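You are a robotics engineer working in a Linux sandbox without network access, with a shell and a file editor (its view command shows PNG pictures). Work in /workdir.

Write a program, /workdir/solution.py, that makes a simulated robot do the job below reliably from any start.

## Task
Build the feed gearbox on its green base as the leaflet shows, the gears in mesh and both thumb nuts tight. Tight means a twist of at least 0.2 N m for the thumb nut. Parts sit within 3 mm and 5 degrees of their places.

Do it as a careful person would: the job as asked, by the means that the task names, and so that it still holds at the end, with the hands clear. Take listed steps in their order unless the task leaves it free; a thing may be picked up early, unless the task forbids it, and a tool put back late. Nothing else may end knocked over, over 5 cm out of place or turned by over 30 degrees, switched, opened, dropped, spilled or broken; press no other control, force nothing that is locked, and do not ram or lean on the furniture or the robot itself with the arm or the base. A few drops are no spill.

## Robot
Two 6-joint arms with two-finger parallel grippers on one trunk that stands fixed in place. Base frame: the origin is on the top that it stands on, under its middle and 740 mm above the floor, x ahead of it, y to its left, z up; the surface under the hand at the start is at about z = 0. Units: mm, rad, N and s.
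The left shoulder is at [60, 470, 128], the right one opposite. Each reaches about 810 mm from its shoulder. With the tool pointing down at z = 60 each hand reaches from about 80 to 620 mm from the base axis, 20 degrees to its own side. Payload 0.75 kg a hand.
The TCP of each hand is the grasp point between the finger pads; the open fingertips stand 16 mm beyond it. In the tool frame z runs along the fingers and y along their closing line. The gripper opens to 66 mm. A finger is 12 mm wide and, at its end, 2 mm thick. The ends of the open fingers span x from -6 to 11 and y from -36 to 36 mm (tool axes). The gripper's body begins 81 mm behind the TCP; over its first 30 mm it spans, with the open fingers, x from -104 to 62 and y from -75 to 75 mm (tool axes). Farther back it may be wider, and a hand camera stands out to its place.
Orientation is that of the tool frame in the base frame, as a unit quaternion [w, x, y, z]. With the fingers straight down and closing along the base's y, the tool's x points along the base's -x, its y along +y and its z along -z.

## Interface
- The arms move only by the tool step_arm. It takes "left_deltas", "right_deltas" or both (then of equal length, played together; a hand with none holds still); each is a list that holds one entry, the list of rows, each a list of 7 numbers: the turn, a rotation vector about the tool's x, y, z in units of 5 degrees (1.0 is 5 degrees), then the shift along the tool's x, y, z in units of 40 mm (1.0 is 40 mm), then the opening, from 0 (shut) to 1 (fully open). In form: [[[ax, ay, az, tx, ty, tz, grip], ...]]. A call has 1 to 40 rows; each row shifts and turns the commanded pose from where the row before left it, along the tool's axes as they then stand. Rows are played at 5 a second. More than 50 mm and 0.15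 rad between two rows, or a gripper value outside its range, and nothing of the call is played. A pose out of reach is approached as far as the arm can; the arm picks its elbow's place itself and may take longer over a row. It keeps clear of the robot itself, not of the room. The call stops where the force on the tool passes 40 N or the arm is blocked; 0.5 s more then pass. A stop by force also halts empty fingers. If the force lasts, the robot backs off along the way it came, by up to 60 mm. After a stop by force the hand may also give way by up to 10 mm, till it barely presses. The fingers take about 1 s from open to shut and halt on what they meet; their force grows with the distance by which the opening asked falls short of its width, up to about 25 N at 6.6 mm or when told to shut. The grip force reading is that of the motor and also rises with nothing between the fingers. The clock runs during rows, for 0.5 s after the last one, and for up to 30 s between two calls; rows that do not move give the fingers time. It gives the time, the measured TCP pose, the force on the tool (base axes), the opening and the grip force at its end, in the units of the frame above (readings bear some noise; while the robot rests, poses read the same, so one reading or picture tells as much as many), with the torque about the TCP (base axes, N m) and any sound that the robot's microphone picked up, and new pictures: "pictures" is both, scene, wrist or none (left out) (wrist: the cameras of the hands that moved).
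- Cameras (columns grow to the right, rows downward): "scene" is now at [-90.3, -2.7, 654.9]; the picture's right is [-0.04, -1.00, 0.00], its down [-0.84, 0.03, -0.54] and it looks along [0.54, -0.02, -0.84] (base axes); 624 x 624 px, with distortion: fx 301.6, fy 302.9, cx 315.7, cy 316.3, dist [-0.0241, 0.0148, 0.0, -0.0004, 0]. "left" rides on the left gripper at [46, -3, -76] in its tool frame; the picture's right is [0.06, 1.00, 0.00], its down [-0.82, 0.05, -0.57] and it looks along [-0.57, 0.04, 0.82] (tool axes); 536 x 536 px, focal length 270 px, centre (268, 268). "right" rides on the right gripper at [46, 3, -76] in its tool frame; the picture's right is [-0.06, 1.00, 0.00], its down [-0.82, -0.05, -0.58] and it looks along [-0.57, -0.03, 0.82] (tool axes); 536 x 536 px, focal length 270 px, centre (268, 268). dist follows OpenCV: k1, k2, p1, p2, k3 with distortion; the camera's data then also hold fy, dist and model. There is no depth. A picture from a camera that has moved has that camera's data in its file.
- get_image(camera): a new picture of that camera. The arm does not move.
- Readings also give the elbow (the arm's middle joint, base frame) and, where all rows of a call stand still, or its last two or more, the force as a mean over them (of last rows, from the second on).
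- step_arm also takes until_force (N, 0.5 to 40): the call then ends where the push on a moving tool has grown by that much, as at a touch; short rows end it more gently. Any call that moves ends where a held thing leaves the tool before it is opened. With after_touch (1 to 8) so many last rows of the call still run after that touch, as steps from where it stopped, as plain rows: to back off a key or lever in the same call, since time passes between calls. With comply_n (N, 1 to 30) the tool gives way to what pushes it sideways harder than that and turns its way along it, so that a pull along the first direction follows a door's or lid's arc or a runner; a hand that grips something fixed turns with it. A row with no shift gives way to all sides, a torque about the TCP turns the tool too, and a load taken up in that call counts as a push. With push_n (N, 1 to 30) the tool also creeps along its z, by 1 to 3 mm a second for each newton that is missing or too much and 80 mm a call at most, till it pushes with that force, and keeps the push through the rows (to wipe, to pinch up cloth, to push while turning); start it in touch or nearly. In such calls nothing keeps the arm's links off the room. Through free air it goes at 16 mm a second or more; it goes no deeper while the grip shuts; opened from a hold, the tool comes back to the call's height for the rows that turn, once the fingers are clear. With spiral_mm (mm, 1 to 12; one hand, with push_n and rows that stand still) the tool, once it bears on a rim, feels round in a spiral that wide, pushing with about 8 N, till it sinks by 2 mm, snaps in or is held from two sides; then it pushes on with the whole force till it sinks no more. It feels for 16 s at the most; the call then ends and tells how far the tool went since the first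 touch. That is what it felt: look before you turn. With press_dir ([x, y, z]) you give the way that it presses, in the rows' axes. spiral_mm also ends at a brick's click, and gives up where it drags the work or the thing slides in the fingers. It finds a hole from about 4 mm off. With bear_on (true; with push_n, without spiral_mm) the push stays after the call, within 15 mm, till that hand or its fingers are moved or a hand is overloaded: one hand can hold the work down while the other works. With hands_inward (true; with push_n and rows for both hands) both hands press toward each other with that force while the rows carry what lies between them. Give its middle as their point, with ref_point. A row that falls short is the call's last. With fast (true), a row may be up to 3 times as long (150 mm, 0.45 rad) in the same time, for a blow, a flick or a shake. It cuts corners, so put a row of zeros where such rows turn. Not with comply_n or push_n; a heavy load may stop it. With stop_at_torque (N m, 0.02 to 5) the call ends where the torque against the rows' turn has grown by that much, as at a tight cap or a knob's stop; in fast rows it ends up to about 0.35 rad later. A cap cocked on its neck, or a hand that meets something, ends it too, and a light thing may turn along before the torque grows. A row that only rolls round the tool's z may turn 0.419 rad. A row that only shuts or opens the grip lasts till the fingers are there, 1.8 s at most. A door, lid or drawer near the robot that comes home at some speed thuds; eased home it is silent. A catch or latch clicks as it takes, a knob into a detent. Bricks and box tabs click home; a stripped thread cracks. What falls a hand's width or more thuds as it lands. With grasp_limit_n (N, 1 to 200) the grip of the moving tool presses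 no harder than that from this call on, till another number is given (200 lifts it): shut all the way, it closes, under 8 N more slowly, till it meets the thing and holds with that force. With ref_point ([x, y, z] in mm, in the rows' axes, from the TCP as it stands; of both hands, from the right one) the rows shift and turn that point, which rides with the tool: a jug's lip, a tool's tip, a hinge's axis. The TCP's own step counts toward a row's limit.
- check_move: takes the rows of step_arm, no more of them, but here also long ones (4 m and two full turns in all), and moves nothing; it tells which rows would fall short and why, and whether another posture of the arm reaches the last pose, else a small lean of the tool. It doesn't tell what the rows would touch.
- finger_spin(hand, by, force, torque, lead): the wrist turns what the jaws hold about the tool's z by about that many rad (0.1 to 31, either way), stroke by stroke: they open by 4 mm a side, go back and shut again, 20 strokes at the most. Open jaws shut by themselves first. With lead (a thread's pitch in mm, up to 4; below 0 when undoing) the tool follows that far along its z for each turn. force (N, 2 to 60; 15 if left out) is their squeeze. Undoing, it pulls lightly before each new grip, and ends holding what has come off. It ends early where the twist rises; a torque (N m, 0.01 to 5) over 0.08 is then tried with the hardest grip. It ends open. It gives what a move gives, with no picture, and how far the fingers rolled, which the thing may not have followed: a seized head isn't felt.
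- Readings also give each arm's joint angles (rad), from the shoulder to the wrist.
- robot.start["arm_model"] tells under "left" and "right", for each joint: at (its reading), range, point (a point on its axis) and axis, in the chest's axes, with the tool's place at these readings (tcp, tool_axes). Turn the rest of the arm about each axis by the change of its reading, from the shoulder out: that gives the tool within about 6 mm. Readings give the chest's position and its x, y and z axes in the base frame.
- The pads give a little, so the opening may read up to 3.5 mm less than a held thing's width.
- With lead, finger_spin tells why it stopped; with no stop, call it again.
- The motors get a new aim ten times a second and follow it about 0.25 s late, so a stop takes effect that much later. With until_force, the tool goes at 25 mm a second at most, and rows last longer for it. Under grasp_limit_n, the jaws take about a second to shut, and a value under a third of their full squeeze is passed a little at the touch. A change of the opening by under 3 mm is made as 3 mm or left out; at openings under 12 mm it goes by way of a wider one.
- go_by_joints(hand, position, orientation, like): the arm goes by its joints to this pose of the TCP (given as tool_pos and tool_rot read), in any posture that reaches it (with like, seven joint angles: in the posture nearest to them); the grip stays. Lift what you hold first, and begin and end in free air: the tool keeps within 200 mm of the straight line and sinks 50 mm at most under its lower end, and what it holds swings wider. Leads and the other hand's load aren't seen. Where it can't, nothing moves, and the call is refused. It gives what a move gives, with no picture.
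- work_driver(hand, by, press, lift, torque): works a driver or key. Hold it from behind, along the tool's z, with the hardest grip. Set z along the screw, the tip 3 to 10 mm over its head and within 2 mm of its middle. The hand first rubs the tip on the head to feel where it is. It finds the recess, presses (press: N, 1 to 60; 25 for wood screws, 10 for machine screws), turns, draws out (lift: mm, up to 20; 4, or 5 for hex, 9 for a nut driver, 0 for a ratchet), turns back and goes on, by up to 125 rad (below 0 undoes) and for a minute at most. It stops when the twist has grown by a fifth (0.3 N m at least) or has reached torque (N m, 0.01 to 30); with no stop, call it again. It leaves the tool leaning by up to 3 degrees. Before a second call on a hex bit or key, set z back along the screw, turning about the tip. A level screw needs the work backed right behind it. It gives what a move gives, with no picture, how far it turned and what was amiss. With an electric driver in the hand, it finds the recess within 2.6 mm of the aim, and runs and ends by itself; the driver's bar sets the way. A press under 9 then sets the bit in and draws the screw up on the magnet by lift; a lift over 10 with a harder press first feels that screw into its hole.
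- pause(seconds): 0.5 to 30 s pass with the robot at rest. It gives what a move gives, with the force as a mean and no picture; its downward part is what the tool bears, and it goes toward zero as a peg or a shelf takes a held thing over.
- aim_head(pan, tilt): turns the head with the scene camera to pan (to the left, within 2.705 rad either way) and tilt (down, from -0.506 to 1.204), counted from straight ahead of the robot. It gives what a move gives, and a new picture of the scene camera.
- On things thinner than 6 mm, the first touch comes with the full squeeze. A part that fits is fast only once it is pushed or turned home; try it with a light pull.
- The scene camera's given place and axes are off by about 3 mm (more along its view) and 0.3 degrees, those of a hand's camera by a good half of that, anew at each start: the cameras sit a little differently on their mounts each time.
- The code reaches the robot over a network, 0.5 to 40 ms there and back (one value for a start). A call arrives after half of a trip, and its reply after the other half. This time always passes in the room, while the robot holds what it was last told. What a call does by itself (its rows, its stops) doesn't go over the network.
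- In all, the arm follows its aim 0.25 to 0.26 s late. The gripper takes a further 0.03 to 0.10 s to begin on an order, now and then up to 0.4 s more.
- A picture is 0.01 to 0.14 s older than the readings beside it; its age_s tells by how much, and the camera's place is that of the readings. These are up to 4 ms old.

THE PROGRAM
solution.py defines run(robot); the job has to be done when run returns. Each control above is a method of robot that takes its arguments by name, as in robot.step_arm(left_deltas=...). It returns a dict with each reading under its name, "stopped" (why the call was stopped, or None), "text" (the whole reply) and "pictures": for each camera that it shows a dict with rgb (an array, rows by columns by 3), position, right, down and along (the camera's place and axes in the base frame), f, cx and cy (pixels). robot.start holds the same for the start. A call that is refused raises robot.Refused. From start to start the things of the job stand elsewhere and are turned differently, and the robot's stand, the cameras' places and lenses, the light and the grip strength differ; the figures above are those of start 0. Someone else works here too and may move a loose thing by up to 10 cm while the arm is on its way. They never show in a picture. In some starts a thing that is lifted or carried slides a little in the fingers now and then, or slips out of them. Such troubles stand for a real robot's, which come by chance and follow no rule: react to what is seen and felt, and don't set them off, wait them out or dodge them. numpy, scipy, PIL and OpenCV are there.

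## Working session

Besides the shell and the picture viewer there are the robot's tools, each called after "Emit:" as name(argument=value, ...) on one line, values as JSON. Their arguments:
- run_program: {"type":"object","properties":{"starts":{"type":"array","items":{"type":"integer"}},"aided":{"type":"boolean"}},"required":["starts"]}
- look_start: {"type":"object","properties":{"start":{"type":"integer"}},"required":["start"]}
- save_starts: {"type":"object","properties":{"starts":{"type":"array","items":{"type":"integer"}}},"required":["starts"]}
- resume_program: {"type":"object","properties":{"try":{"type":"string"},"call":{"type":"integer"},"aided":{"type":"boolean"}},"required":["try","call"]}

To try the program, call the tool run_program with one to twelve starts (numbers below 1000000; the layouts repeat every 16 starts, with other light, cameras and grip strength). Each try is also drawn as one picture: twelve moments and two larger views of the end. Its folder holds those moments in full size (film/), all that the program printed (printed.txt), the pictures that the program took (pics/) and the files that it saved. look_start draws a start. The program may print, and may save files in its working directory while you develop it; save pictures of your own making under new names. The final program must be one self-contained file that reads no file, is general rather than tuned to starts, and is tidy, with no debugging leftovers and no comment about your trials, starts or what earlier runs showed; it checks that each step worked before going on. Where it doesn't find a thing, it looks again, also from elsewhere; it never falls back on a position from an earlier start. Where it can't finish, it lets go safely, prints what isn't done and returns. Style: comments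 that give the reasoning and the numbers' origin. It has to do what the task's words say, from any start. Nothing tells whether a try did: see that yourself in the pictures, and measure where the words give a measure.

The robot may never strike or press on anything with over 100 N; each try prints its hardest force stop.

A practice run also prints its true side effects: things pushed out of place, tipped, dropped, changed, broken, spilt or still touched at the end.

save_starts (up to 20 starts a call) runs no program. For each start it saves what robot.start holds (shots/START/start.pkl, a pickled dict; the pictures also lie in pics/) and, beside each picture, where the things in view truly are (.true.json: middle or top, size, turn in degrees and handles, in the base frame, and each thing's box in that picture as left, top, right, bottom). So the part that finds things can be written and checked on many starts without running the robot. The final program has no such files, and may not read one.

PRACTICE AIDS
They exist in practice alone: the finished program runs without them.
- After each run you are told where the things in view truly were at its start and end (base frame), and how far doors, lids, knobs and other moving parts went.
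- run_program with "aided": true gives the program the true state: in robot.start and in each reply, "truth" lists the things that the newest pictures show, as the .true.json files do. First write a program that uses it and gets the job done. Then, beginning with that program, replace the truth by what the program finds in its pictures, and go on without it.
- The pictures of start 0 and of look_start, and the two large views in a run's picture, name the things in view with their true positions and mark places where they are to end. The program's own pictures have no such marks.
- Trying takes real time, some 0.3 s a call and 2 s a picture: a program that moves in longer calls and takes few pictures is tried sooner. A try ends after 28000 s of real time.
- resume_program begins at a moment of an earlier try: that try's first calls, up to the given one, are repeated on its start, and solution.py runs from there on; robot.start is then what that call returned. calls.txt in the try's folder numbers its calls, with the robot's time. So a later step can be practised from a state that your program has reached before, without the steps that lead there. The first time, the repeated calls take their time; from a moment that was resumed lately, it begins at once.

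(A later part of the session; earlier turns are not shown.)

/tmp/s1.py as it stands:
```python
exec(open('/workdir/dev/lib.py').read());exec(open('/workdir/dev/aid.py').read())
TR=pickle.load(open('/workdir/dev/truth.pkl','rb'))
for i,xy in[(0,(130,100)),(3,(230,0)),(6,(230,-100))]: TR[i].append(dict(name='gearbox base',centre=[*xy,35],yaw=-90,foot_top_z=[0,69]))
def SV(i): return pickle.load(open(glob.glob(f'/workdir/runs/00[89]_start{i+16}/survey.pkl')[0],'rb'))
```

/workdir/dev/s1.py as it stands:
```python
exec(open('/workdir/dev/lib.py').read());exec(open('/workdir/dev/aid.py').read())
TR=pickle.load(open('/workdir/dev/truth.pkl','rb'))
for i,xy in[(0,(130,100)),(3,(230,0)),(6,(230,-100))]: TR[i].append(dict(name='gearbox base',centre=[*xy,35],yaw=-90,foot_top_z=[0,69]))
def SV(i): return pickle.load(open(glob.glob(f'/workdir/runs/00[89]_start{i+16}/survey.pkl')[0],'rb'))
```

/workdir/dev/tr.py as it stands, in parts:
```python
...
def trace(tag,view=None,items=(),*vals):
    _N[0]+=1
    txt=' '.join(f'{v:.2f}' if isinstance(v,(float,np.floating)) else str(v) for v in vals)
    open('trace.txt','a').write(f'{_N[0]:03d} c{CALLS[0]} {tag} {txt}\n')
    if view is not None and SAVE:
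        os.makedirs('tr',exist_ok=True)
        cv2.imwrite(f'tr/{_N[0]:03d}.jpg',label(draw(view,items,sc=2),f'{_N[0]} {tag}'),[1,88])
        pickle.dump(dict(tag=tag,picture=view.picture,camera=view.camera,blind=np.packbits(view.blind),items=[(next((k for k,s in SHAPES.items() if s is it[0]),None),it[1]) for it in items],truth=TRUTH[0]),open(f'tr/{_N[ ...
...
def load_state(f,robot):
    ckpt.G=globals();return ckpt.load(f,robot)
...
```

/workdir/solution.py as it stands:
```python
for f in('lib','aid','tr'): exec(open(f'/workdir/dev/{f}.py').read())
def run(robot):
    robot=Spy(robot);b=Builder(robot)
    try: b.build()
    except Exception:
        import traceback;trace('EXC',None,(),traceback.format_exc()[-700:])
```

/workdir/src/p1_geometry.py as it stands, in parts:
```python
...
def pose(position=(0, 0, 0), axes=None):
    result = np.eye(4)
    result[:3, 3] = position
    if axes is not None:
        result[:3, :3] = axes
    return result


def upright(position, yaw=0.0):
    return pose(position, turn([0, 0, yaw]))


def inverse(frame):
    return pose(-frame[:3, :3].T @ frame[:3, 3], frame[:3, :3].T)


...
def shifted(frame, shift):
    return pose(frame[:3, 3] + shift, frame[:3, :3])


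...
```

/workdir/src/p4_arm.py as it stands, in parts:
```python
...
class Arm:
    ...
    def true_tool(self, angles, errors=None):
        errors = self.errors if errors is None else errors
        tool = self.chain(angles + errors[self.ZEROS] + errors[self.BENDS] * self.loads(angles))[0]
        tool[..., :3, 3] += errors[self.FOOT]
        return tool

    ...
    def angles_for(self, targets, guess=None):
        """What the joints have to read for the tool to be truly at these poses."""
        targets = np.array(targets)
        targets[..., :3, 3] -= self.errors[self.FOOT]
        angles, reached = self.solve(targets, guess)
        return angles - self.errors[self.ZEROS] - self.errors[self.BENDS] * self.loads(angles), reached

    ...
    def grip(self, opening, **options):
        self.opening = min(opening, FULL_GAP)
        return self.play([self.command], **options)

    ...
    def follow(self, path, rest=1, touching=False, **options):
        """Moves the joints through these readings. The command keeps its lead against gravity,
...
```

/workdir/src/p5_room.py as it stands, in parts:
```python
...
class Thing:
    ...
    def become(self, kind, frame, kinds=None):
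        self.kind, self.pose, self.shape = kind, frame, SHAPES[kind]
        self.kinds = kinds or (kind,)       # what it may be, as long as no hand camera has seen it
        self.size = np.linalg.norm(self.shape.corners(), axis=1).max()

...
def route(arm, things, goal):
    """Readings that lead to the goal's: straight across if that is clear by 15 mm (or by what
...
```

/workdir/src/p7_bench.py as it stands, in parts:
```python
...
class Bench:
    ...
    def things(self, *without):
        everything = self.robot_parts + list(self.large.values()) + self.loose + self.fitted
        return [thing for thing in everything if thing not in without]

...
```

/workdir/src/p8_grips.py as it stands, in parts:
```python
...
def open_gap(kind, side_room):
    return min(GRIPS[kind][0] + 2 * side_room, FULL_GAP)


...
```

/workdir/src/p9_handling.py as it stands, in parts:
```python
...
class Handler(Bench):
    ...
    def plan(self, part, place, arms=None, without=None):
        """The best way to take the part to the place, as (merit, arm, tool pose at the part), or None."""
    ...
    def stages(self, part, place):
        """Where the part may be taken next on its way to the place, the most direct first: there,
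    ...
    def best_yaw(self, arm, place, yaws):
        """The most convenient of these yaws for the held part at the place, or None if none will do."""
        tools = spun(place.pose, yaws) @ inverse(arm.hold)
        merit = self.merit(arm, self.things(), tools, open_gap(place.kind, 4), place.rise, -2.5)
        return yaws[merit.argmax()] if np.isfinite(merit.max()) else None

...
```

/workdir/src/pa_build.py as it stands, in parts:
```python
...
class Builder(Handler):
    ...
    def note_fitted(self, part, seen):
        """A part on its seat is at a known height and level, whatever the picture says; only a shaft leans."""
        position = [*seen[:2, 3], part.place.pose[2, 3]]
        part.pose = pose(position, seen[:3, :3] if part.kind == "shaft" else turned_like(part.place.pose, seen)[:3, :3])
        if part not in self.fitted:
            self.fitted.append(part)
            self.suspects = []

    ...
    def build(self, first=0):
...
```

```bash
cd /workdir; cat src/pa_build.py
```

```text
# ======================================================================================
# Building: the leaflet's steps.
# ======================================================================================

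SHAFT_TOP, PLATE_TOP = 74.0, POST_TOP + 10
# Each part in the leaflet's order, with its place along the base (x runs to the right of one
# who reads the label), the height of its underside, and that of the rim or tip that it meets first.
STEPS = ([("shaft", x, SHAFT_TOP - 68, BASE_TOP) for x in (0, -HOLE_PITCH, HOLE_PITCH)]
         + [("double gear", 0, BASE_TOP, SHAFT_TOP), ("pinion", -HOLE_PITCH, BASE_TOP, SHAFT_TOP),
            ("collar", HOLE_PITCH, BASE_TOP, SHAFT_TOP), ("output gear", HOLE_PITCH, BASE_TOP + 14, SHAFT_TOP),
            ("plate", 0, POST_TOP, SHAFT_TOP)]
         + [("bush", x, POST_TOP, SHAFT_TOP) for x in (0, -HOLE_PITCH, HOLE_PITCH)]
         + [("nut", x, PLATE_TOP, STUD_TOP) for x in (-POST_PITCH, POST_PITCH)])
MESHING = ("pinion", "output gear")
# Heights over its seat at which a part meets a second edge: teeth, the studs or the plate's holes.
LEDGES = {"pinion": 12, "output gear": 12, "plate": STUD_TOP - POST_TOP - 3, "bush": 10}
SEATED = 3.5    # the pictures put a part that is on its seat 0 to 2 mm above it
THREAD = 1.25 / (2 * np.pi)     # mm a radian, M8
# Twists on the nut in N m, beyond what the wrist reads while the nut runs free. The first leaves
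# a fifth of margin over the 0.2 that are asked; the pads begin to slip at about the second.
TIGHT, VERY_TIGHT = 0.24, 0.29


class Builder(Handler):
    def fetch(self, place):
        """Brings a hand to hold a part for this place, and returns its arm."""
        stuck = []
        for _ in range(16):
            self.survey()
            parts = sorted((thing for thing in self.things(*self.fitted, *stuck) if place.kind in thing.kinds),
                           key=lambda thing: (thing.kinds.index(place.kind), len(thing.kinds), thing not in self.identified,
                                              np.linalg.norm(thing.pose[:3, 3] - place.pose[:3, 3])))
            trace("survey", None, (), [(t.kind, t.pose[:2, 3].astype(int).tolist()) for t in parts])
            if not self.suspects + parts:
                self.dismissed = []
                raise Trouble("no hand can get at it" if stuck else "it was not found")
            part = (self.suspects + parts)[0]
            part.become(place.kind, part.pose, part.kinds)
            goal = next((goal for goal in self.stages(part, place) if self.plan(part, goal)), None)
            if goal:
                arm = self.pick_up(part, goal)
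                if arm and goal is place:
                    return arm
                if arm:
                    self.set_aside(arm, goal)
            elif part in self.identified:
                stuck.append(part)
            else:
                self.inspect(part)
        raise Trouble("it could not be picked up")

    # ---------------------------------------------------------------- measuring at the base

    def register(self, arm, held=()):
        """Measures the held part, the base and what stands on it in one picture, so that what is
        left of the arm's errors drops out between them."""
        view, tip, held = arm.look(), carry(arm.tool, TIP), list(held)
        if arm.part:
            self.check_hold(arm, view)
            held = [(arm.part.shape, arm.tool @ arm.hold)]
        others = held + self.near(tip, self.base)
        level = upright(self.base.pose[:3, 3] * [1, 1, 0], yaw_of(self.base.pose))
        found = view.fit(self.base.shape, self.base.pose, spread([2, 2, 1.2], [0.3, 0.3, 0.6]), others, level, tip,
                         (6, 4, 3, 2, 1.5, 1.5))
        if found.score < 0.6:
            pushed = view.locate(self.base.shape, spun(level, np.arange(-9, 10, 3) * DEG), spread([10, 10, 1.2], [0.3, 0.3, 3]), 25, others)
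            found = pushed if pushed.score > found.score + 0.1 else found
        change = change_between(self.base.pose, found.pose, tip) * [1, 1, 1, 57, 57, 57]   # trace
        if found.score < 0.45:
            trace("register", view, [(self.base.shape, found.pose, others)], "FAILED", found.score, found.count, change)
            raise Trouble("the base is not where it was")
        self.move(self.base, found.pose)
        for part in self.fitted:
            if part.kind in ("shaft", "double gear", "plate"):
                seen = self.measure_fitted(view, part, held)
                if seen.score > 0.55 and seen.count > 40:
                    self.note_fitted(part, seen.pose)
        trace("register", view, [(t.shape, t.pose, held + self.near(t.pose[:3, 3], t)) for t in [self.base] + self.fitted], found.score, found.count, change)
        return view

    def note_fitted(self, part, seen):
        """A part on its seat is at a known height and level, whatever the picture says; only a shaft leans."""
        position = [*seen[:2, 3], part.place.pose[2, 3]]
        part.pose = pose(position, seen[:3, :3] if part.kind == "shaft" else turned_like(part.place.pose, seen)[:3, :3])
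        if part not in self.fitted:
            self.fitted.append(part)
            self.suspects = []

    def measure_fitted(self, view, part, held=(), height=0.0):
        """A part at its place or so far above it. A shaft can lean by 2 degrees in its hole."""
        others = list(held) + self.near(part.pose[:3, 3], part)
        expected = shifted(turned_like(part.place.pose, part.pose), height * UP)
        if part.kind == "shaft":
            return view.fit(part.shape, expected, spread([0.2, 0.2, 1], [1.2, 1.2, 0.01]), others, None,
                            carry(expected, 8 * UP), (6, 4, 3, 2, 1.5))
        if part.shape.teeth:
            return sight(view, part.kind, expected, spread([0.7, 0.7, 1], [0.7, 0.7, 10]), 1, others)
        return view.fit(part.shape, expected, spread([0.7, 0.7, 1], 0.5), others, reaches=(5, 3, 2, 1.5, 1.5))

    def yaws_at(self, arm, place):
        """The yaws that the held part may have at its place: for a nut, that at the start of a
        stroke; for a wheel, those at which its teeth fall into the gaps of the double gear's."""
        if place.kind == "nut":
            return [yaw_of(inverse(place.pose) @ self.stroke_range(arm, place)[0] @ arm.hold)]
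        if place.kind not in MESHING:
            return yaws_for(place.kind)
        teeth = SHAPES[place.kind].teeth
        double = next(part for part in self.fitted if part.kind == "double gear")
        yaw = yaw_of(inverse(self.base.pose) @ double.pose)
        # Count in pitches from the line between the shafts to a tooth, on both wheels in the
        # same sense: in mesh the two counts add up to one half.
        if place.kind == "pinion":
            other, towards = (yaw + np.pi / 26 - np.pi) * 26 / (2 * np.pi), 0
        else:
            other, towards = yaw * 14 / (2 * np.pi), np.pi - np.pi / 26
        return towards + (0.5 - other + np.arange(teeth)) * 2 * np.pi / teeth

    def tool_for(self, arm, place, yaw, height):
        """The tool pose that has the held part so far above its place. On a shaft it follows the shaft's lean."""
        goal = place.pose @ upright(height * UP, yaw)
        for shaft in self.fitted:
            if shaft.kind == "shaft" and place.kind != "plate" and shaft.place.frame[0, 3] == place.frame[0, 3] and height > 14:
                goal[:2, 3] = carry(shaft.pose, min(goal[2, 3] - shaft.pose[2, 3], 68) * UP)[:2]
        return goal @ inverse(arm.hold)

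    def offset(self, arm, place):
        """Where the held part is, seen from its place."""
        return (inverse(place.pose) @ arm.tool @ arm.hold)[:3, 3]

    # ---------------------------------------------------------------- fitting

    def approach(self, arm, place, yaws):
        """Brings the part to 3 mm over its entry, looking twice on the way. Returns its yaw."""
        yaw = self.bring(arm, place, yaws)
        self.register(arm)
        arm.come_down(self.tool_for(arm, place, yaw, place.depth + 11), (0,), arm.hold[:3, 3], 3, pictures="wrist")
        self.register(arm)
        arm.come_down(self.tool_for(arm, place, yaw, place.depth + 3), (3, 0), arm.hold[:3, 3], 0.8)
        arm.settle()
        trace_pose("above", self, arm, place)
        return yaw

    def sink(self, arm, place, yaw, height, radius=0.0, rock=0.0, **options):
        """Aims the part at a height, and returns where it gets to. The arm yields 2 mm to the
        newton, so a rim stops it gently. A chamfer catches it from 1.5 mm off; to catch it from
        farther, it circles on the way with this radius, and a wheel rocks by this angle. The
        last rows run straight, so that the part is not left pressed to one side."""
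        top = (inverse(place.pose) @ arm.true_tool(arm.aim) @ arm.hold)[2, 3]
        rows = 38 if radius else int(abs(top - height) / 2.5) + 1
        tools = []
        for share in np.arange(1, rows + 1) / rows:
            swell = np.clip(8 * min(share, 0.88 - share), 0, 1)
            tool = self.tool_for(arm, place, yaw + swell * rock * np.sin(7 * np.pi * share), top + share * (height - top))
            tools.append(shifted(tool, swell * radius * heading(10 * np.pi * share)))
        arm.follow(arm.angles_for(tools, arm.aim)[0], rest=2, touching=True, **options)
        trace_pose(f"sink {height:.0f} r{radius}", self, arm, place)
        return self.offset(arm, place)[2]

    def pass_edge(self, arm, place, yaw, edge, radius, rock=0.0):
        """Feels the part past an edge at this height, and tells whether it has got past."""
        height = self.sink(arm, place, yaw, edge - 8, radius, rock)
        # Friction in the joints can hold the arm back by some mm, which a firmer push tells from a rim.
        if edge - 4 < height < edge - 0.5:
            height = self.sink(arm, place, yaw, edge - 13)
        return height < edge - 4

    def enter(self, arm, place):
        """Starts the part on its shaft or stud, or in its hole."""
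        for radius in (1.6, 2.2, 2.8, 2.0):
            yaw = self.approach(arm, place, self.yaws_at(arm, place))
            if place.kind == "nut":
                # A nut stays on the tip until it is turned, so the picture has to tell.
                self.sink(arm, place, yaw, place.depth - 7, radius - 0.6, pictures="wrist")
                self.register(arm)
                trace_pose("nut on", self, arm, place)
                if np.hypot(*self.offset(arm, place)[:2]) < 2:
                    return
            elif self.pass_edge(arm, place, yaw, place.depth, radius):
                return
            trace("MISSED")
            self.sink(arm, place, yaw, place.depth + 15)
        raise Trouble(f"the {place.kind} did not enter")

    def seat(self, arm, place):
        """Takes a part that has entered down to its seat, or as far as it will go."""
        turned = yaw_of(inverse(place.pose) @ arm.tool @ arm.hold)
        yaw = min(self.yaws_at(arm, place), key=lambda other: abs(wrap(other - turned)))
        ledge = LEDGES.get(place.kind)
        if ledge and self.offset(arm, place)[2] > ledge - 4:
            pitch = 2 * np.pi / arm.part.shape.teeth if place.kind in MESHING else 0.0
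            for radius, rock in [(1.0, 0.15), (1.5, 0.7), (2.5, 0.7)]:
                self.sink(arm, place, yaw, ledge + 2)
                if self.pass_edge(arm, place, yaw, ledge, radius, rock * pitch):
                    break
                trace("LEDGE")
            else:
                return
        while self.offset(arm, place)[2] > 14:
            aim = max(self.offset(arm, place)[2] - 15, 4)
            if self.sink(arm, place, yaw, aim) > aim + 6 and self.sink(arm, place, yaw, aim, 1.5) > aim + 6:
                trace("JAMMED")
                return
        if self.sink(arm, place, yaw, -4) > SEATED:
            trace("HIGH")
            self.sink(arm, place, yaw, -6, 1.3)

    def find_at(self, arm, place, left):
        """The part that the hand camera sees at the place or above it, or None. `left` is the
        part that the fingers have just let go of there, if any."""
        part = left or Thing(place.kind, place.pose)
        part.place = place
        if np.linalg.norm((arm.tool - place.pose)[:2, 3]) > 60:
            arm.opening = open_gap(part.kind, 7)
            self.travel(arm, shifted(self.grip_at(arm, part), (place.depth + 30) * UP), pictures="wrist")
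        view = self.register(arm, [(part.shape, part.pose)] if left else [])
        heights = {0, LEDGES.get(place.kind, 6), np.clip((part.pose - place.pose)[2, 3], 0, place.depth)}
        # The edges of an empty place can agree by up to 0.55; a higher reading has to fit clearly better.
        tries = [(0.1 * (height > 0), self.measure_fitted(view, part, height=height)) for height in heights]
        seen = best_after_margins(tries)
        trace("released", None, (), seen.score, seen.count, (inverse(place.pose) @ seen.pose)[:3, 3], truly(part.kind, seen.pose))
        part.pose = seen.pose
        return part if seen.score > (0.35 if left else 0.6) else None

    def grip_at(self, arm, part):
        """A tool pose that grips a part at its place or above it."""
        if part.kind == "nut":
            return shifted(self.stroke_range(arm, part.place)[0], (part.pose - part.place.pose)[:3, 3])
        plan = self.plan(part, part.place, [arm])
        if not plan:
            raise Trouble(f"the hand has no room to take the {part.kind} again")
        return plan[2]

    def take_again(self, arm, part):
        """Grips a part that has stopped short of its seat."""
        trace("AGAIN")
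        tool = self.grip_at(arm, part)
        arm.grip(open_gap(part.kind, 5))
        self.travel(arm, shifted(tool, LOOK_HEIGHT * UP))
        arm.follow(arm.line(shifted(tool, 24 * UP), 10))
        with self.trying(tool):
            self.close_on(arm, part, tool)
        arm.settle()

    # ---------------------------------------------------------------- the nuts

    def stroke_range(self, arm, place):
        """Tool poses at the nut, 0.1 rad apart in the sense that tightens, through the longest
        stretch in which the wrist can roll and the hand has room."""
        middle = place.pose @ grip_pose("nut", 0, 0)
        rolled = arm.angles_for(middle)[0] @ arm.roll
        tools = np.array([middle @ upright([0, 0, 0], angle - rolled) for angle in np.arange(-2.4, 2.41, 0.1)])
        free = room_for_hand(self.things(), tools, open_gap("nut", 5)) > 2
        stretches, count = ndimage.label(free)
        if count == 0:
            raise Trouble("the hand has no room to turn the nut")
        return tools[stretches == np.bincount(stretches)[1:].argmax() + 1]

    def turn_nut(self, arm, angle, step, **options):
        count = max(round(angle / step), 1)
        tools = [shifted(arm.tool @ upright([0, 0, 0], angle * share), -THREAD * angle * share * UP)
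                 for share in np.arange(1, count + 1) / count]
        arm.follow(arm.angles_for(tools, arm.angles + np.outer(np.arange(1, count + 1) / count, angle * arm.roll))[0], **options)
        return arm.reply[arm.side + "_wrist_torque"][2]

    def tighten(self, arm, drag):
        """Adds twist in small steps, and returns the most that the nut has had. Pads that slip
        on the knurls walk off the nut, so it ends at the first signs of that."""
        start, twists = arm.tool[:3, 3], [0.0]
        for step in range(12):
            twists.append(self.turn_nut(arm, 0.04, 0.04, rest=2) - drag)
            trace("twist", None, (), twists[-1], arm.tool[:3, 3], arm.gap)
            most = np.convolve(twists, [0.5, 0.5], "valid").max()      # of two readings, against their noise
            running_free = step == 3 and most < 0.08
            slipping = most > TIGHT and twists[-1] < most or np.linalg.norm(arm.tool[:3, 3] - start) > 1.5
            if most > VERY_TIGHT or running_free or slipping:
                break
        return most

    def screw_on(self, arm, place):
        """Turns the nut down stroke by stroke, looking at it before each new grip, until it is tight."""
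        tools = self.stroke_range(arm, place)
        # The last 0.5 rad of the range are kept for tightening; a call has room for 3.9 rad.
        stroke = min(0.1 * (len(tools) - 6), 3.9)
        height, drags, twist = min(self.offset(arm, place)[2], place.depth - 1), [0.1], 0.0
        nut, arm.part = arm.part, None
        nut.place, nut.pose = place, arm.tool @ arm.hold
        trace_state("nut", self, arm, place, nut)
        # The thread takes about 40 rad. Once the nut bears, it is only turned in small steps.
        for _ in range(int(60 / stroke) + 6):
            gripped, bears = arm.tool[:3, 3], twist > 0.1
            if not bears:
                # Slowly, as a stop takes 0.25 s to act, and 0.3 rad past the seat the pads would slip.
                drags.append(self.turn_nut(arm, stroke, 0.1, stop_at_torque=0.15))
                trace("stroke", None, (), stroke, drags[-1], arm.tool[:3, 3], arm.gap, arm.reply["stopped"])
                height -= THREAD * stroke
                bears = arm.reply["stopped"] or drags[-1] > 0.2
            self.check_nut_grip(arm, gripped)
            twist = self.tighten(arm, np.median(np.abs(drags))) if bears else 0.0
            self.check_nut_grip(arm, gripped)
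            arm.grip(open_gap("nut", 5))
            start = pose(arm.tool[:3, 3], tools[0][:3, :3])
            back = arm.angles_for(start)[0] - arm.angles
            arm.follow(arm.angles + np.linspace(0, 1, int(np.abs(back).max() / 0.14) + 6)[1:, None] * back, pictures="wrist")
            seen = self.measure_fitted(self.register(arm), nut, height=max(height, 0))
            height = (inverse(place.pose) @ seen.pose)[2, 3]
            trace("nut seen", None, (), seen.score, (inverse(place.pose) @ seen.pose)[:3, 3], twist, truly("nut", seen.pose))
            if seen.score < 0.4:
                raise Trouble("it can't be made out on its stud")
            nut.pose = seen.pose
            # A nut that binds at the top of its thread gives twist as well, but it is seen
            # 7 to 9 mm over the plate, and a seated one 1 to 4 mm.
            if twist > TIGHT and height < 5.5:
                self.note_fitted(nut, nut.pose)
                return arm.lift(45)
            start[:3, 3] = carry(nut.pose, GRIPS["nut"][1] * UP) - start[:3, :3] @ pinch_point("nut")
            arm.come_down(start, (), pinch_point("nut"), 0.8)
            arm.grip(0)
            self.check_nut_grip(arm, start[:3, 3])
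        raise Trouble("it did not become tight")

    def check_nut_grip(self, arm, gripped):
        """Fingers that have left the nut's middle would push the loose base about by the nut."""
        if arm.gap < GRIPS["nut"][0] - 2 or np.linalg.norm(arm.tool[:2, 3] - gripped[:2]) > 4:
            raise Trouble("the fingers have come off it")

    # ---------------------------------------------------------------- the whole job

    def release(self, place):
        """Opens the hands and raises them clear. A part that has entered is let go where it is,
        and returned: drawn off again, it could bind and bring its shaft along. Any other is kept."""
        left = None
        for arm in self.arms:
            if arm.part:
                offset = self.offset(arm, place)
                if np.hypot(*offset[:2]) < 6 and offset[2] < place.depth - 3:
                    left, arm.part = arm.part, None
                    left.pose = arm.tool @ arm.hold
            if arm.opening == 0 and not arm.part:
                arm.grip(max(arm.gap + 8, open_gap(place.kind, 4)))
                arm.lift(20 if place.kind == "shaft" else 45, pictures="wrist")
            elif arm.tool[2, 3] < 120:
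                arm.lift(45)
        return left

    def put_down(self, place):
        """Stands what a hand still holds on the table, so that it can be taken in a fresh grip."""
        for arm in self.arms:
            if arm.part:
                arm.part.pose = arm.tool @ arm.hold
                spots = (spot for spot in self.free_spots(arm.part, place)
                         if self.best_yaw(arm, spot, yaws_for(spot.kind)) is not None)
                self.set_aside(arm, first_of(spots, f"there is no room to put the {place.kind} down"))

    def fit_part(self, place):
        """Fits a part and checks it. Each round goes on from wherever the one before has left it."""
        arm, troubled = None, False
        for attempt in range(8):
            try:
                left = self.release(place) if attempt else None
                if troubled:
                    self.survey()
                troubled = False
                self.put_down(place)
                part = arm and self.find_at(arm, place, left)
                if not part:
                    arm = None      # nothing is at the place, even if the next line fails
                    arm = self.fetch(place)
                    self.enter(arm, place)
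                elif place.kind != "nut" and (part.pose - place.pose)[2, 3] < SEATED:
                    return self.note_fitted(part, part.pose)
                else:
                    self.take_again(arm, part)
                if place.kind == "nut":
                    return self.screw_on(arm, place)
                self.seat(arm, place)
            except (Trouble, self.robot.Refused) as trouble:
                trace("TROUBLE", None, (), trouble)
                print(f"Trouble with the {place.kind}: {trouble}.")
                troubled = True
                trace_state("trouble", self, place)
        raise Trouble(f"the {place.kind} could not be fitted")

    def build(self, first=0):
        if not first:
            self.survey()
            for arm in self.arms:
                self.calibrate(arm)
        for step, (kind, x, z, entry) in list(enumerate(STEPS))[first:]:
            trace_state(f"step{step}", self)
            self.fit_part(Place(kind, pose([x, 0, z]), self.base, entry - z))
        for arm in self.arms:
            self.park(arm)
        trace("DONE")
```

```bash
cd /workdir; cat dev/lib.py dev/aid.py dev/tr.py dev/ckpt.py dev/sumry.sh dev/sub.py; ls dev; cat /tmp/p1.py /tmp/p2.py; ls runs | tail -30; du -sh runs; df -h . | tail -1
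```

```text
import glob,pickle,json,sys,os,time
for _f in sorted(glob.glob('/workdir/src/p*.py')): exec(compile(open(_f).read(),_f,'exec'))
np.set_printoptions(precision=2,suppress=True,linewidth=170)
def draw(view,items,centre=None,half=100,sc=3,gamma=.7,flip=True):
    im=np.clip((view.rgb[...,::-1]/255.)**gamma*270,0,255).astype(np.uint8)
    im=cv2.resize(im,None,fx=sc,fy=sc,interpolation=cv2.INTER_CUBIC); 
    cols=[(255,0,255),(0,255,0),(255,255,0),(0,0,255)]
    for k,it in enumerate(items):
        sh,fr=it[:2]; P,T=view.visible_edges(sh,fr,it[2] if len(it)>2 else ())
        for u in (view.project(carry(fr,P))+.5)*sc-.5: cv2.circle(im,(int(round(u[0])),int(round(u[1]))),1+(sc>3),cols[k%4],-1)
    if centre is not None:
        u=np.clip(view.project(np.array(centre,float)),half,view.size-half).astype(int); im=im[(u[1]-half)*sc:(u[1]+half)*sc,(u[0]-half)*sc:(u[0]+half)*sc]
    return im[::-1,::-1].copy() if flip else im
def sheet(ims,cols,out='/tmp/m.png'):
    ims=list(ims)
    while len(ims)%cols: ims.append(ims[0]*0)
    cv2.imwrite(out,np.vstack([np.hstack(ims[i:i+cols]) for i in range(0,len(ims),cols)]))
def label(im,t,y=14): cv2.putText(im,t,(3,y),0,.5,(0,0,0),3); cv2.putText(im,t,(3,y),0,.5,(0,255,255),1); return im
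def q2R(q): return Rotation.from_quat([q[1],q[2],q[3],q[0]]).as_matrix()
def rectify(v,F,z,half,res=8,gamma=.7):
    g=(np.arange(int(2*half*res))+.5)/res-half
    X,Y=np.meshgrid(g,-g); P=np.stack([X,Y,np.full_like(X,z)],-1)
    u=v.project(carry(F,P)).astype(np.float32)
    im=cv2.remap(v.rgb,u,None,cv2.INTER_CUBIC)
    return np.clip((np.clip(im[...,::-1],0,255)/255.)**gamma*270,0,255).astype(np.uint8)
# development helpers: things from the true state
KINDS={'gear shaft':'shaft','flanged bush':'bush','small pinion':'pinion','double gear':'double gear','spacer collar':'collar','output gear':'output gear','bearing plate':'plate','thumb nut':'nut','plate rest':'rest','gear board':'board','gearbox base':'base','shaft board':'rack','leaflet':'leaflet'}
def true_frame(t):
    F=upright([*t['centre'][:2],t['foot_top_z'][0]],t['yaw']*DEG)
    if t['name']=='leaflet': F=F@pose([0,-96.5,0])
    return F
def truth_list(r):
    t=r['truth']; return t['things'] if isinstance(t,dict) else t
# development tracing (stripped from the final build)
_N=[0];LOG=[];_T0=time.time();SAVE=True
def trace(tag,view=None,items=(),*vals):
    _N[0]+=1
    txt=' '.join(f'{v:.2f}' if isinstance(v,(float,np.floating)) else str(v) for v in vals)
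    open('trace.txt','a').write(f'{_N[0]:03d} c{CALLS[0]} {tag} {txt}\n')
    if view is not None and SAVE:
        os.makedirs('tr',exist_ok=True)
        cv2.imwrite(f'tr/{_N[0]:03d}.jpg',label(draw(view,items,sc=2),f'{_N[0]} {tag}'),[1,88])
        pickle.dump(dict(tag=tag,picture=view.picture,camera=view.camera,blind=np.packbits(view.blind),items=[(next((k for k,s in SHAPES.items() if s is it[0]),None),it[1]) for it in items],truth=TRUTH[0]),open(f'tr/{_N[0]:03d}.pkl','wb'))
CALLS=[0];TRUTH=[None]
class Spy:
    def __init__(s,robot): s._r=robot;s.start=robot.start;s.Refused=robot.Refused
    def __getattr__(s,n):
        f=getattr(s._r,n)
        def g(**k):
            r=f(**k);CALLS[0]+=1
            if r.get('truth'): TRUTH[0]=r['truth']
            return r
        return g
def loadtr(f):
    d=pickle.load(open(f,'rb'));v=View(d['picture'],d['camera']);v.blind=np.unpackbits(d['blind'])[:v.blind.size].reshape(v.blind.shape)>0;return v,d
def trace_move(arm,start,path,lead):
    pickle.dump(dict(side=arm.side,call=CALLS[0],start=start,path=np.array(path),lead=lead,slack=arm.slack,end=arm.angles,cmd=arm.solve(arm.command,arm.angles)[0],clock=arm.reply['clock'],force=arm.reply[arm.side+'_wrist_force'],part=arm.part.kind if arm.part else None),open('moves.pkl','ab'))
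sys.path.insert(0,'/workdir/dev');import ckpt
def trace_state(tag,*o):
    ckpt.G=globals();os.makedirs('ck',exist_ok=True);ckpt.save(o,f'ck/{CALLS[0]:03d}_{tag}.pkl')
def load_state(f,robot):
    ckpt.G=globals();return ckpt.load(f,robot)
def truly(kind,F):
    if not TRUTH[0]: return ''
    c=carry(F,[0,0,SHAPES[kind].corners()[:,2].max()/2]);L=[t for t in truth_list({'truth':TRUTH[0]}) if KINDS[t['name']]==kind]
    if not L: return 'T none'
    t=min(L,key=lambda t:np.linalg.norm(t['centre']-c));return f"T{(t['centre']-c).round().astype(int).tolist()} tilt {t['tilt']}"
def trace_pose(tag,b,arm,place):
    F=inverse(place.pose)@arm.tool@arm.hold
    trace(tag,None,(),F[:3,3],lean_of(F)/DEG,np.array(arm.reply[arm.side+'_wrist_force']))
import pickle
G={}
def mk(n): return G[n].__new__(G[n])
class P(pickle.Pickler):
    def persistent_id(s,o):
        n=type(o).__name__
        if n=='Spy': return 'robot'
        if n=='Shape':
            for k,v in G['SHAPES'].items():
                if v is o: return k
    def reducer_override(s,o):
        n=type(o).__name__
        if not isinstance(o,type) and G.get(n) is type(o):
            d=dict(o.__dict__)
            if 'reply' in d: d['reply']={k:v for k,v in d['reply'].items() if k!='pictures'}
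            return mk,(n,),d
        return NotImplemented
def save(o,f): P(open(f,'wb')).dump(o)
def load(f,robot):
    u=pickle.Unpickler(open(f,'rb'));u.persistent_load=lambda k:robot if k=='robot' else G['SHAPES'][k];return u.load()
#!/bin/bash
# one summary per try
for d in /workdir/runs/$1*; do echo "== $(basename $d) $(grep -c DONE $d/trace.txt) $(tail -1 $d/calls.txt | cut -d' ' -f1-2)"; grep -a "TROUBLE\|SLID\|MISSED\|LEDGE\|JAMMED\|HIGH\|FAILED\|Error\|Trouble:" $d/trace.txt | sed 's/  */ /g' | cut -c1-${2:-150} | head -${3:-8}; done
def sub(f,a,b):
    f='/workdir/src/'+f; s=open(f).read(); assert s.count(a)==1,(f,a,s.count(a)); open(f,'w').write(s.replace(a,b))
__pycache__
aid.py
ckpt.py
dry.py
ev.py
fake.py
full.py
lib.py
mktruth.py
mont.py
s1.py
sub.py
sumry.sh
tr.py
truth.pkl
xl.py
for f in('lib','aid','tr'): exec(open(f'/workdir/dev/{f}.py').read())
os.chdir('/tmp')
b,place=load_state(sorted(glob.glob('/workdir/runs/021_start41/ck/*trouble.pkl'))[0],None)
print([(t.kind,t.pose[:3,3].round().tolist(),t.kinds) for t in b.things()])
part=[t for t in b.loose if t.kind=='bush'][0]
for part in [t for t in b.loose if t.kind=='bush']:
  grips=np.array([grip_pose(part.kind,yaw,tilt) for tilt in place.tilts for yaw in yaws_for(part.kind)])
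  for arm in b.arms:
    take=ease(arm,b.things(),part.pose@grips,open_gap(part.kind,7),LOOK_HEIGHT);give=ease(arm,b.things(part),place.pose@grips,open_gap(part.kind,4),place.rise)
    print(part.pose[:3,3],arm.side,np.isfinite(take).reshape(9,-1).sum(1),np.isfinite(give).reshape(9,-1).sum(1),room_for_hand(b.things(),place.pose@grips,open_gap('bush',4)).reshape(9,-1).max(1))
print(place.pose)
for f in('lib','aid','tr'): exec(open(f'/workdir/dev/{f}.py').read())
os.chdir('/tmp')
b,place=load_state(sorted(glob.glob('/workdir/runs/021_start46/ck/*trouble.pkl'))[0],None)
print([(t.kind,t.pose[:3,3].round().tolist()) for t in b.things()][:12])
part=[t for t in b.loose if 'output gear' in t.kinds][0];part.become('output gear',part.pose,part.kinds)
goal=next(g for g in itertools.chain([place],b.free_spots(part,place)) if b.plan(part,g))
m,arm,tool=b.plan(part,goal);print(goal is place,m,arm.side,tool)
T=shifted(tool,50*UP);q=arm.angles_for(T)[0];print(arm.angles,q,room_for_hand(b.things(),np.array([T,tool]),66))
things=b.things();both=np.array([arm.angles,q]);ends=arm.true_tool(both);gap=66;spare=room_for_hand(things,ends,gap)
for ahead,(height,farthest) in itertools.product((0,50,110),DETOURS):
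        vias = ends.copy();vias[:, 0, 3] += ahead
        outward = (vias[:, :3, 3] - arm.shoulder) * [1, 1, 0]
        vias[:, :3, 3] -= unit(outward) * np.maximum(np.linalg.norm(outward, axis=1, keepdims=True) - farthest, 0)
        vias[:, 2, 3] = np.maximum(vias[:, 2, 3], height)
        (first, last), reached = arm.angles_for(vias, both)
        if not reached.all(): print('unreached');continue
        legs = [leg for leg in [(arm.angles, first), (first, last), (last, q)] if np.abs(leg[1] - leg[0]).max() > 3e-3]
        path = np.vstack([arm.arc(*leg) for leg in legs]);tools=arm.true_tool(path)
        away = np.linalg.norm(tools[:, None, :3, 3] - ends[:, :3, 3], axis=2)
        lack = (np.minimum((spare + 0.2 * away).min(1) - 2, 15) - room_for_hand(things, tools, gap))
        k=lack.argmax();print(ahead,height,farthest,lack.max().round(1),tools[k,:3,3],[t.kind for t in things if room_for_hand([t],tools[k:k+1],gap)[0]<15])
014_start4
014_start7
015_start7
016_start7
017_start7
018_start0
018_start1
018_start2
018_start3
018_start4
018_start6
018_start7
018_start8
019_start4
020_start10
020_start11
020_start12
020_start13
020_start14
020_start15
020_start5
020_start9
021_start32
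021_start33
021_start34
021_start35
021_start37
021_start41
021_start45
021_start46
5.5G	runs
/dev/vda        252G  6.9G   75G   9% /
```

```bash
cd /workdir; cat > /tmp/q1.py <<'E'
for f in('lib','aid','tr'): exec(open(f'/workdir/dev/{f}.py').read())
os.chdir('/tmp')
def old(f):
    o=load_state(f,None);b=o[0]
    for k,v in dict(dismissed=[],suspects=[],fallen=set(),chart=None,failed_grips=[],identified=[]).items():
        if not hasattr(b,k): setattr(b,k,v)
    for a in b.arms: a.lost=None
    return o
b,place=old(sorted(glob.glob('/workdir/runs/021_start41/ck/*trouble.pkl'))[0])
for t in b.fitted: b.note_fitted(t,t.pose)
for part in [t for t in b.loose if t.kind=='bush']:
    t=time.time();p=b.plan(part,place);print(p and p[:2],time.time()-t)
b,place=old(sorted(glob.glob('/workdir/runs/021_start46/ck/*trouble.pkl'))[0])
part=[t for t in b.loose if 'output gear' in t.kinds][0];part.become('output gear',part.pose,part.kinds)
t=time.time();goal=next(g for g in b.stages(part,place) if b.plan(part,g))
m,arm,tool=b.plan(part,goal);print(goal is place,m,arm.side,tool[:3,3],time.time()-t)
t=time.time();print(len(route(arm,b.things(),arm.angles_for(shifted(tool,50*UP))[0])),time.time()-t)
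E
python3 /tmp/q1.py; cat dev/fake.py | head -60; cat dev/ev.py | head -30
```

```text
exec(open('/workdir/dev/s1.py').read());exec(open('/workdir/dev/tr.py').read());SAVE=False
def bench(i):
    sv=SV(i)
    class R:
        start=sv[0]
        def aim_head(pan,tilt): return sv[1]
    b=Bench(R)
    for a in b.arms: a.note(sv[1])
    b.survey(); return b
"""first edge fitter, for measuring geometry"""
import numpy as np, cv2
from xl import *
class Cam:
    def __init__(s,pic):
        s.t=np.array(pic['position'],float); U,_,V=np.linalg.svd(np.array([pic['right'],pic['down'],pic['along']],float).T); s.R=U@V
        s.f=pic['f'];s.c=np.array([pic['cx'],pic['cy']]); s.rgb=pic['rgb']
        F=np.sqrt(s.rgb.astype(np.float32)+8)
        F=cv2.GaussianBlur(F,(0,0),0.8)
        y=F.mean(2); s.F=np.dstack([y,2*(F[...,0]-F[...,1]),1.5*(F[...,1]-F[...,2])])
def proj(X,f=270,c=267.5): return X[...,:2]/X[...,2:]*f+c
def circ(x,y,z,r,n=24):
    a=np.arange(n)*2*np.pi/n
    return np.c_[x+r*np.cos(a),y+r*np.sin(a),np.full(n,z)],np.c_[-np.sin(a),np.cos(a),np.zeros(n)]
def seg(a,b,n):
    a=np.array(a,float);b=np.array(b,float);t=(np.arange(n)+.5)/n
    return a+t[:,None]*(b-a),np.tile((b-a)/np.linalg.norm(b-a),(n,1))
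def rrect(hx,hy,r,z,step=4):
    P=[];T=[]
    for k,(sx,sy) in enumerate([(1,1),(-1,1),(-1,-1),(1,-1)]):
        a=(k+(np.arange(4)+.5)/4)*np.pi/2
        P.append(np.c_[sx*(hx-r)+r*np.cos(a),sy*(hy-r)+r*np.sin(a),np.full(4,z)]);T.append(np.c_[-np.sin(a),np.cos(a),np.zeros(4)])
    for a,b in [((hx,r-hy),(hx,hy-r)),((hx-r,hy),(r-hx,hy)),((-hx,hy-r),(-hx,r-hy)),((r-hx,-hy),(hx-r,-hy))]:
        p,t=seg([*a,z],[*b,z],int(np.hypot(a[0]-b[0],a[1]-b[1])/step));P.append(p);T.append(t)
    return np.vstack(P),np.vstack(T)
def profile(F,uv,nn,L,ds=0.5):
    s=np.arange(-L-1,L+1.01,ds)
    m=(uv[:,None]+s[None,:,None]*nn[:,None]).astype(np.float32)
    V=cv2.remap(F,m[...,0],m[...,1],cv2.INTER_LINEAR,borderMode=cv2.BORDER_REPLICATE)
    k=int(1/ds); G=(V[:,2*k:]-V[:,:-2*k])/2Traceback (most recent call last):
  File "/tmp/q1.py", line 12, in <module>
    t=time.time();p=b.plan(part,place);print(p and p[:2],time.time()-t)
                    ~~~~~~^^^^^^^^^^^^
  File "/workdir/src/p9_handling.py", line 24, in plan
    tilts = place.tilts(part)
TypeError: 'numpy.ndarray' object is not callable
```

```bash
cd /workdir; sed -i "s/    for a in b.arms: a.lost=None/    for a in b.arms: a.lost=None\n    for p in [o[1]]+[t.place for t in b.fitted]: p.__dict__.pop('tilts',None)/" /tmp/q1.py; python3 /tmp/q1.py
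```

```text
(np.float64(20.75945239205268), <__main__.Arm object at 0x7fa743534050>) 0.7055246829986572
(np.float64(22.19799395813783), <__main__.Arm object at 0x7fa743534050>) 0.7058849334716797
True 27.456506123105633 right [   6.68 -159.14   19.12] 1.6567308902740479
17 0.30609846115112305
```

```bash
cd /workdir; cat > dev/drop.py <<'E'
for f in('lib','aid','tr'): exec(open(f'/workdir/dev/{f}.py').read())
CHANCE=0.7
class Dropper(Builder):
    def bring(self,arm,place,yaws):
        if place.base and not getattr(place,'tested',False):
            place.tested=True
            if self.rng.random()<CHANCE and place.kind not in SKIP:
                yaw=self.best_yaw(arm,place,yaws)
                tool=shifted(place.pose@upright([0,0,0],yaw)@inverse(arm.hold),place.rise*UP)
                path=route(arm,self.things(),arm.angles_for(tool)[0])
                d=np.linalg.norm(arm.true_tool(path)[:,:3,3]-arm.tool[:3,3],axis=1)
                k=int((d<self.rng.uniform(10,130)).sum())
                if k: arm.follow(path[:k],rest=0)
                trace('DROP',None,(),place.kind,arm.tool[:3,3])
                part=arm.part;arm.part=None;arm.grip(open_gap(place.kind,3));arm.opening=0;arm.part=part
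                arm.follow(path[min(k,len(path)-1):])
        return super().bring(arm,place,yaws)
SKIP=()
def run(robot):
    robot=Spy(robot);b=Dropper(robot);b.rng=np.random.default_rng(int(abs(robot.start['left_tool_pos'][0])*10))
    try: b.build()
    except Exception:
        import traceback;trace('EXC',None,(),traceback.format_exc()[-700:])
E
cp dev/drop.py solution.py
```

```text
(no output)
```

Emit:
run_program(starts=[48,49,50,51], aided=true)

```text
start 48: the program ran to its end; ended at 202 s after 71 calls; force stops 0; side effects: none; picture: runs/022_start48/film.png
truly, at the start (base frame, mm): gear shaft middle [275.0, 387.0, 38.0], turned -94.0 degrees; flanged bush middle [212.0, 391.0, 30.0], turned -94.0 degrees; gear shaft middle [271.0, 331.0, 38.0], turned -94.0 degrees; flanged bush middle [207.0, 336.0, 30.0], turned -94.0 degrees; gear shaft middle [267.0, 275.0, 38.0], turned -94.0 degrees; flanged bush middle [203.0, 280.0, 30.0], turned -94.0 degrees; small pinion middle [436.0, -158.0, 13.0], turned 101.0 degrees; double gear middle [312.0, -93.0, 13.0], turned 164.0 degrees; spacer collar middle [338.0, 18.0, 7.0], turned -95.0 degrees; output gear middle [76.0, -319.0, 6.0], turned 130.0 degrees; bearing plate middle [244.0, 114.0, 25.0], turned -93.0 degrees; thumb nut middle [381.0, -123.0, 9.0], turned 14.0 degrees; thumb nut middle [315.0, -220.0, 9.0], turned 147.0 degrees; leaflet middle [473.0, 192.0, 133.0], turned -89.0 degrees; plate rest middle [244.0, 114.0, 10.0], turned -93.0 degrees; gear board middle [160.0, -150.0, 5.0], turned -90.0 degrees
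truly, at the end (base frame, mm): gear shaft middle [281.0, 360.0, 54.0], turned -109.0 degrees; flanged bush middle [211.0, 392.0, 30.0], turned -94.0 degrees; gear shaft middle [130.0, 140.0, 40.0], turned -133.0 degrees; flanged bush middle [207.0, 336.0, 30.0], turned -94.0 degrees; gear shaft middle [130.0, 100.0, 40.0], turned -121.0 degrees; flanged bush middle [203.0, 280.0, 30.0], turned -94.0 degrees; small pinion middle [436.0, -158.0, 13.0], turned 101.0 degrees; double gear middle [312.0, -93.0, 13.0], turned 164.0 degrees; spacer collar middle [338.0, 18.0, 7.0], turned -95.0 degrees; output gear middle [76.0, -319.0, 6.0], turned 130.0 degrees; bearing plate middle [244.0, 114.0, 25.0], turned -93.0 degrees; thumb nut middle [381.0, -123.0, 9.0], turned 14.0 degrees; thumb nut middle [315.0, -220.0, 9.0], turned 147.0 degrees; shaft board middle [239.0, 334.0, 10.0], turned -94.0 degrees; leaflet middle [473.0, 192.0, 133.0], turned -89.0 degrees; plate rest middle [244.0, 114.0, 10.0], turned -93.0 degrees
Trouble with the shaft: it slipped out of the fingers.

start 49: the program ran to its end; ended at 130 s after 36 calls; force stops 0; side effects: none; picture: runs/022_start49/film.png
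truly, at the start (base frame, mm): gear shaft middle [120.0, 312.0, 38.0], turned -63.0 degrees; flanged bush middle [64.0, 282.0, 30.0], turned -63.0 degrees; gear shaft middle [146.0, 262.0, 38.0], turned -63.0 degrees; flanged bush middle [89.0, 232.0, 30.0], turned -63.0 degrees; gear shaft middle [172.0, 212.0, 38.0], turned -63.0 degrees; flanged bush middle [115.0, 183.0, 30.0], turned -63.0 degrees; small pinion middle [315.0, -76.0, 13.0], turned 118.0 degrees; double gear middle [87.0, -241.0, 13.0], turned 165.0 degrees; spacer collar middle [201.0, -403.0, 7.0], turned -177.0 degrees; output gear middle [384.0, -289.0, 6.0], turned 33.0 degrees; bearing plate middle [359.0, 88.0, 25.0], turned -113.0 degrees; thumb nut middle [280.0, -209.0, 19.0], turned 171.0 degrees; thumb nut middle [246.0, -318.0, 19.0], turned -70.0 degrees; plate rest middle [359.0, 88.0, 10.0], turned -113.0 degrees; gear board middle [271.0, -253.0, 5.0], turned -92.0 degrees; gearbox base middle [230.0, 0.0, 35.0], turned -90.0 degrees
truly, at the end (base frame, mm): gear shaft middle [120.0, 312.0, 38.0], turned -63.0 degrees; flanged bush middle [63.0, 282.0, 30.0], turned -63.0 degrees; gear shaft middle [146.0, 262.0, 38.0], turned -63.0 degrees; flanged bush middle [89.0, 233.0, 30.0], turned -63.0 degrees; gear shaft middle [172.0, 212.0, 38.0], turned -72.0 degrees; flanged bush middle [115.0, 183.0, 30.0], turned -63.0 degrees; small pinion middle [315.0, -76.0, 13.0], turned 118.0 degrees; double gear middle [87.0, -241.0, 13.0], turned 165.0 degrees; spacer collar middle [201.0, -403.0, 7.0], turned -177.0 degrees; output gear middle [384.0, -289.0, 6.0], turned 33.0 degrees; bearing plate middle [359.0, 88.0, 25.0], turned -113.0 degrees; thumb nut middle [280.0, -209.0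, 19.0], turned 171.0 degrees; thumb nut middle [246.0, -318.0, 19.0], turned -70.0 degrees; shaft board middle [118.0, 247.0, 10.0], turned -63.0 degrees; gearbox base middle [230.0, 0.0, 35.0], turned -90.0 degrees; plate rest middle [359.0, 88.0, 10.0], turned -113.0 degrees
Trouble with the shaft: it slipped out of the fingers.

start 50: the program ran to its end; ended at 129 s after 38 calls; force stops 0; side effects: none; picture: runs/022_start50/film.png
truly, at the start (base frame, mm): gear shaft middle [354.0, 368.0, 38.0], turned -125.0 degrees; flanged bush middle [302.0, 405.0, 30.0], turned -125.0 degrees; gear shaft middle [322.0, 323.0, 38.0], turned -125.0 degrees; flanged bush middle [270.0, 359.0, 30.0], turned -125.0 degrees; gear shaft middle [289.0, 277.0, 38.0], turned -125.0 degrees; flanged bush middle [237.0, 314.0, 30.0], turned -125.0 degrees; small pinion middle [161.0, -291.0, 13.0], turned 157.0 degrees; double gear middle [219.0, -125.0, 23.0], turned 91.0 degrees; spacer collar middle [401.0, -142.0, 7.0], turned -88.0 degrees; output gear middle [274.0, -350.0, 6.0], turned -134.0 degrees; bearing plate middle [344.0, 99.0, 25.0], turned -109.0 degrees; thumb nut middle [293.0, -158.0, 19.0], turned 174.0 degrees; thumb nut middle [93.0, 25.0, 9.0], turned 27.0 degrees; gear board middle [281.0, -154.0, 5.0], turned -94.0 degrees; plate rest middle [344.0, 99.0, 10.0], turned -109.0 degrees; gearbox base middle [230.0, 100.0, 35.0], turned -90.0 degrees
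truly, at the end (base frame, mm): gear shaft middle [354.0, 368.0, 38.0], turned -125.0 degrees; flanged bush middle [302.0, 405.0, 30.0], turned -125.0 degrees; gear shaft middle [322.0, 323.0, 38.0], turned -125.0 degrees; flanged bush middle [269.0, 360.0, 30.0], turned -125.0 degrees; gear shaft middle [240.0, 239.0, 6.0], turned -75.0 degrees; flanged bush middle [237.0, 314.0, 30.0], turned -125.0 degrees; small pinion middle [161.0, -291.0, 13.0], turned 157.0 degrees; double gear middle [219.0, -125.0, 23.0], turned 91.0 degrees; spacer collar middle [401.0, -142.0, 7.0], turned -88.0 degrees; output gear middle [274.0, -350.0, 6.0], turned -134.0 degrees; bearing plate middle [344.0, 99.0, 25.0], turned -109.0 degrees; thumb nut middle [293.0, -158.0, 19.0], turned 174.0 degrees; thumb nut middle [93.0, 25.0, 9.0], turned 27.0 degrees; shaft board middle [295.0, 341.0, 10.0], turned -125.0 degrees; gearbox base middle [230.0, 100.0, 35.0], turned -90.0 degrees; plate rest middle [344.0, 99.0, 10.0], turned -109.0 degrees
Trouble with the shaft: it slipped out of the fingers.

start 51: the program ran to its end; ended at 130 s after 37 calls; force stops 0; side effects: none; picture: runs/022_start51/film.png
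truly, at the start (base frame, mm): gear shaft middle [267.0, 330.0, 38.0], turned -59.0 degrees; flanged bush middle [212.0, 297.0, 30.0], turned -59.0 degrees; gear shaft middle [296.0, 282.0, 38.0], turned -59.0 degrees; flanged bush middle [241.0, 249.0, 30.0], turned -59.0 degrees; gear shaft middle [325.0, 234.0, 38.0], turned -59.0 degrees; flanged bush middle [270.0, 201.0, 30.0], turned -59.0 degrees; small pinion middle [140.0, -341.0, 13.0], turned 128.0 degrees; double gear middle [409.0, -342.0, 13.0], turned 121.0 degrees; spacer collar middle [288.0, -288.0, 17.0], turned -6.0 degrees; output gear middle [111.0, -239.0, 6.0], turned 67.0 degrees; bearing plate middle [336.0, -12.0, 25.0], turned -83.0 degrees; thumb nut middle [322.0, -151.0, 19.0], turned 85.0 degrees; thumb nut middle [420.0, -101.0, 9.0], turned -92.0 degrees; plate rest middle [336.0, -12.0, 10.0], turned -83.0 degrees; gear board middle [256.0, -250.0, 5.0], turned -91.0 degrees; gearbox base middle [230.0, 0.0, 35.0], turned -90.0 degrees
truly, at the end (base frame, mm): gear shaft middle [267.0, 330.0, 38.0], turned -59.0 degrees; flanged bush middle [212.0, 297.0, 30.0], turned -59.0 degrees; gear shaft middle [296.0, 282.0, 38.0], turned -59.0 degrees; flanged bush middle [241.0, 249.0, 30.0], turned -59.0 degrees; gear shaft middle [325.0, 205.0, 54.0], turned -73.0 degrees; flanged bush middle [270.0, 201.0, 30.0], turned -59.0 degrees; small pinion middle [140.0, -341.0, 13.0], turned 128.0 degrees; double gear middle [409.0, -342.0, 13.0], turned 121.0 degrees; spacer collar middle [288.0, -288.0, 17.0], turned -6.0 degrees; output gear middle [111.0, -239.0, 6.0], turned 67.0 degrees; bearing plate middle [336.0, -12.0, 25.0], turned -83.0 degrees; thumb nut middle [322.0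, -151.0, 19.0], turned 85.0 degrees; thumb nut middle [420.0, -101.0, 9.0], turned -92.0 degrees; shaft board middle [269.0, 266.0, 10.0], turned -59.0 degrees; plate rest middle [336.0, -12.0, 10.0], turned -83.0 degrees; gearbox base middle [230.0, 0.0, 35.0], turned -90.0 degrees
Trouble with the shaft: it slipped out of the fingers.
```

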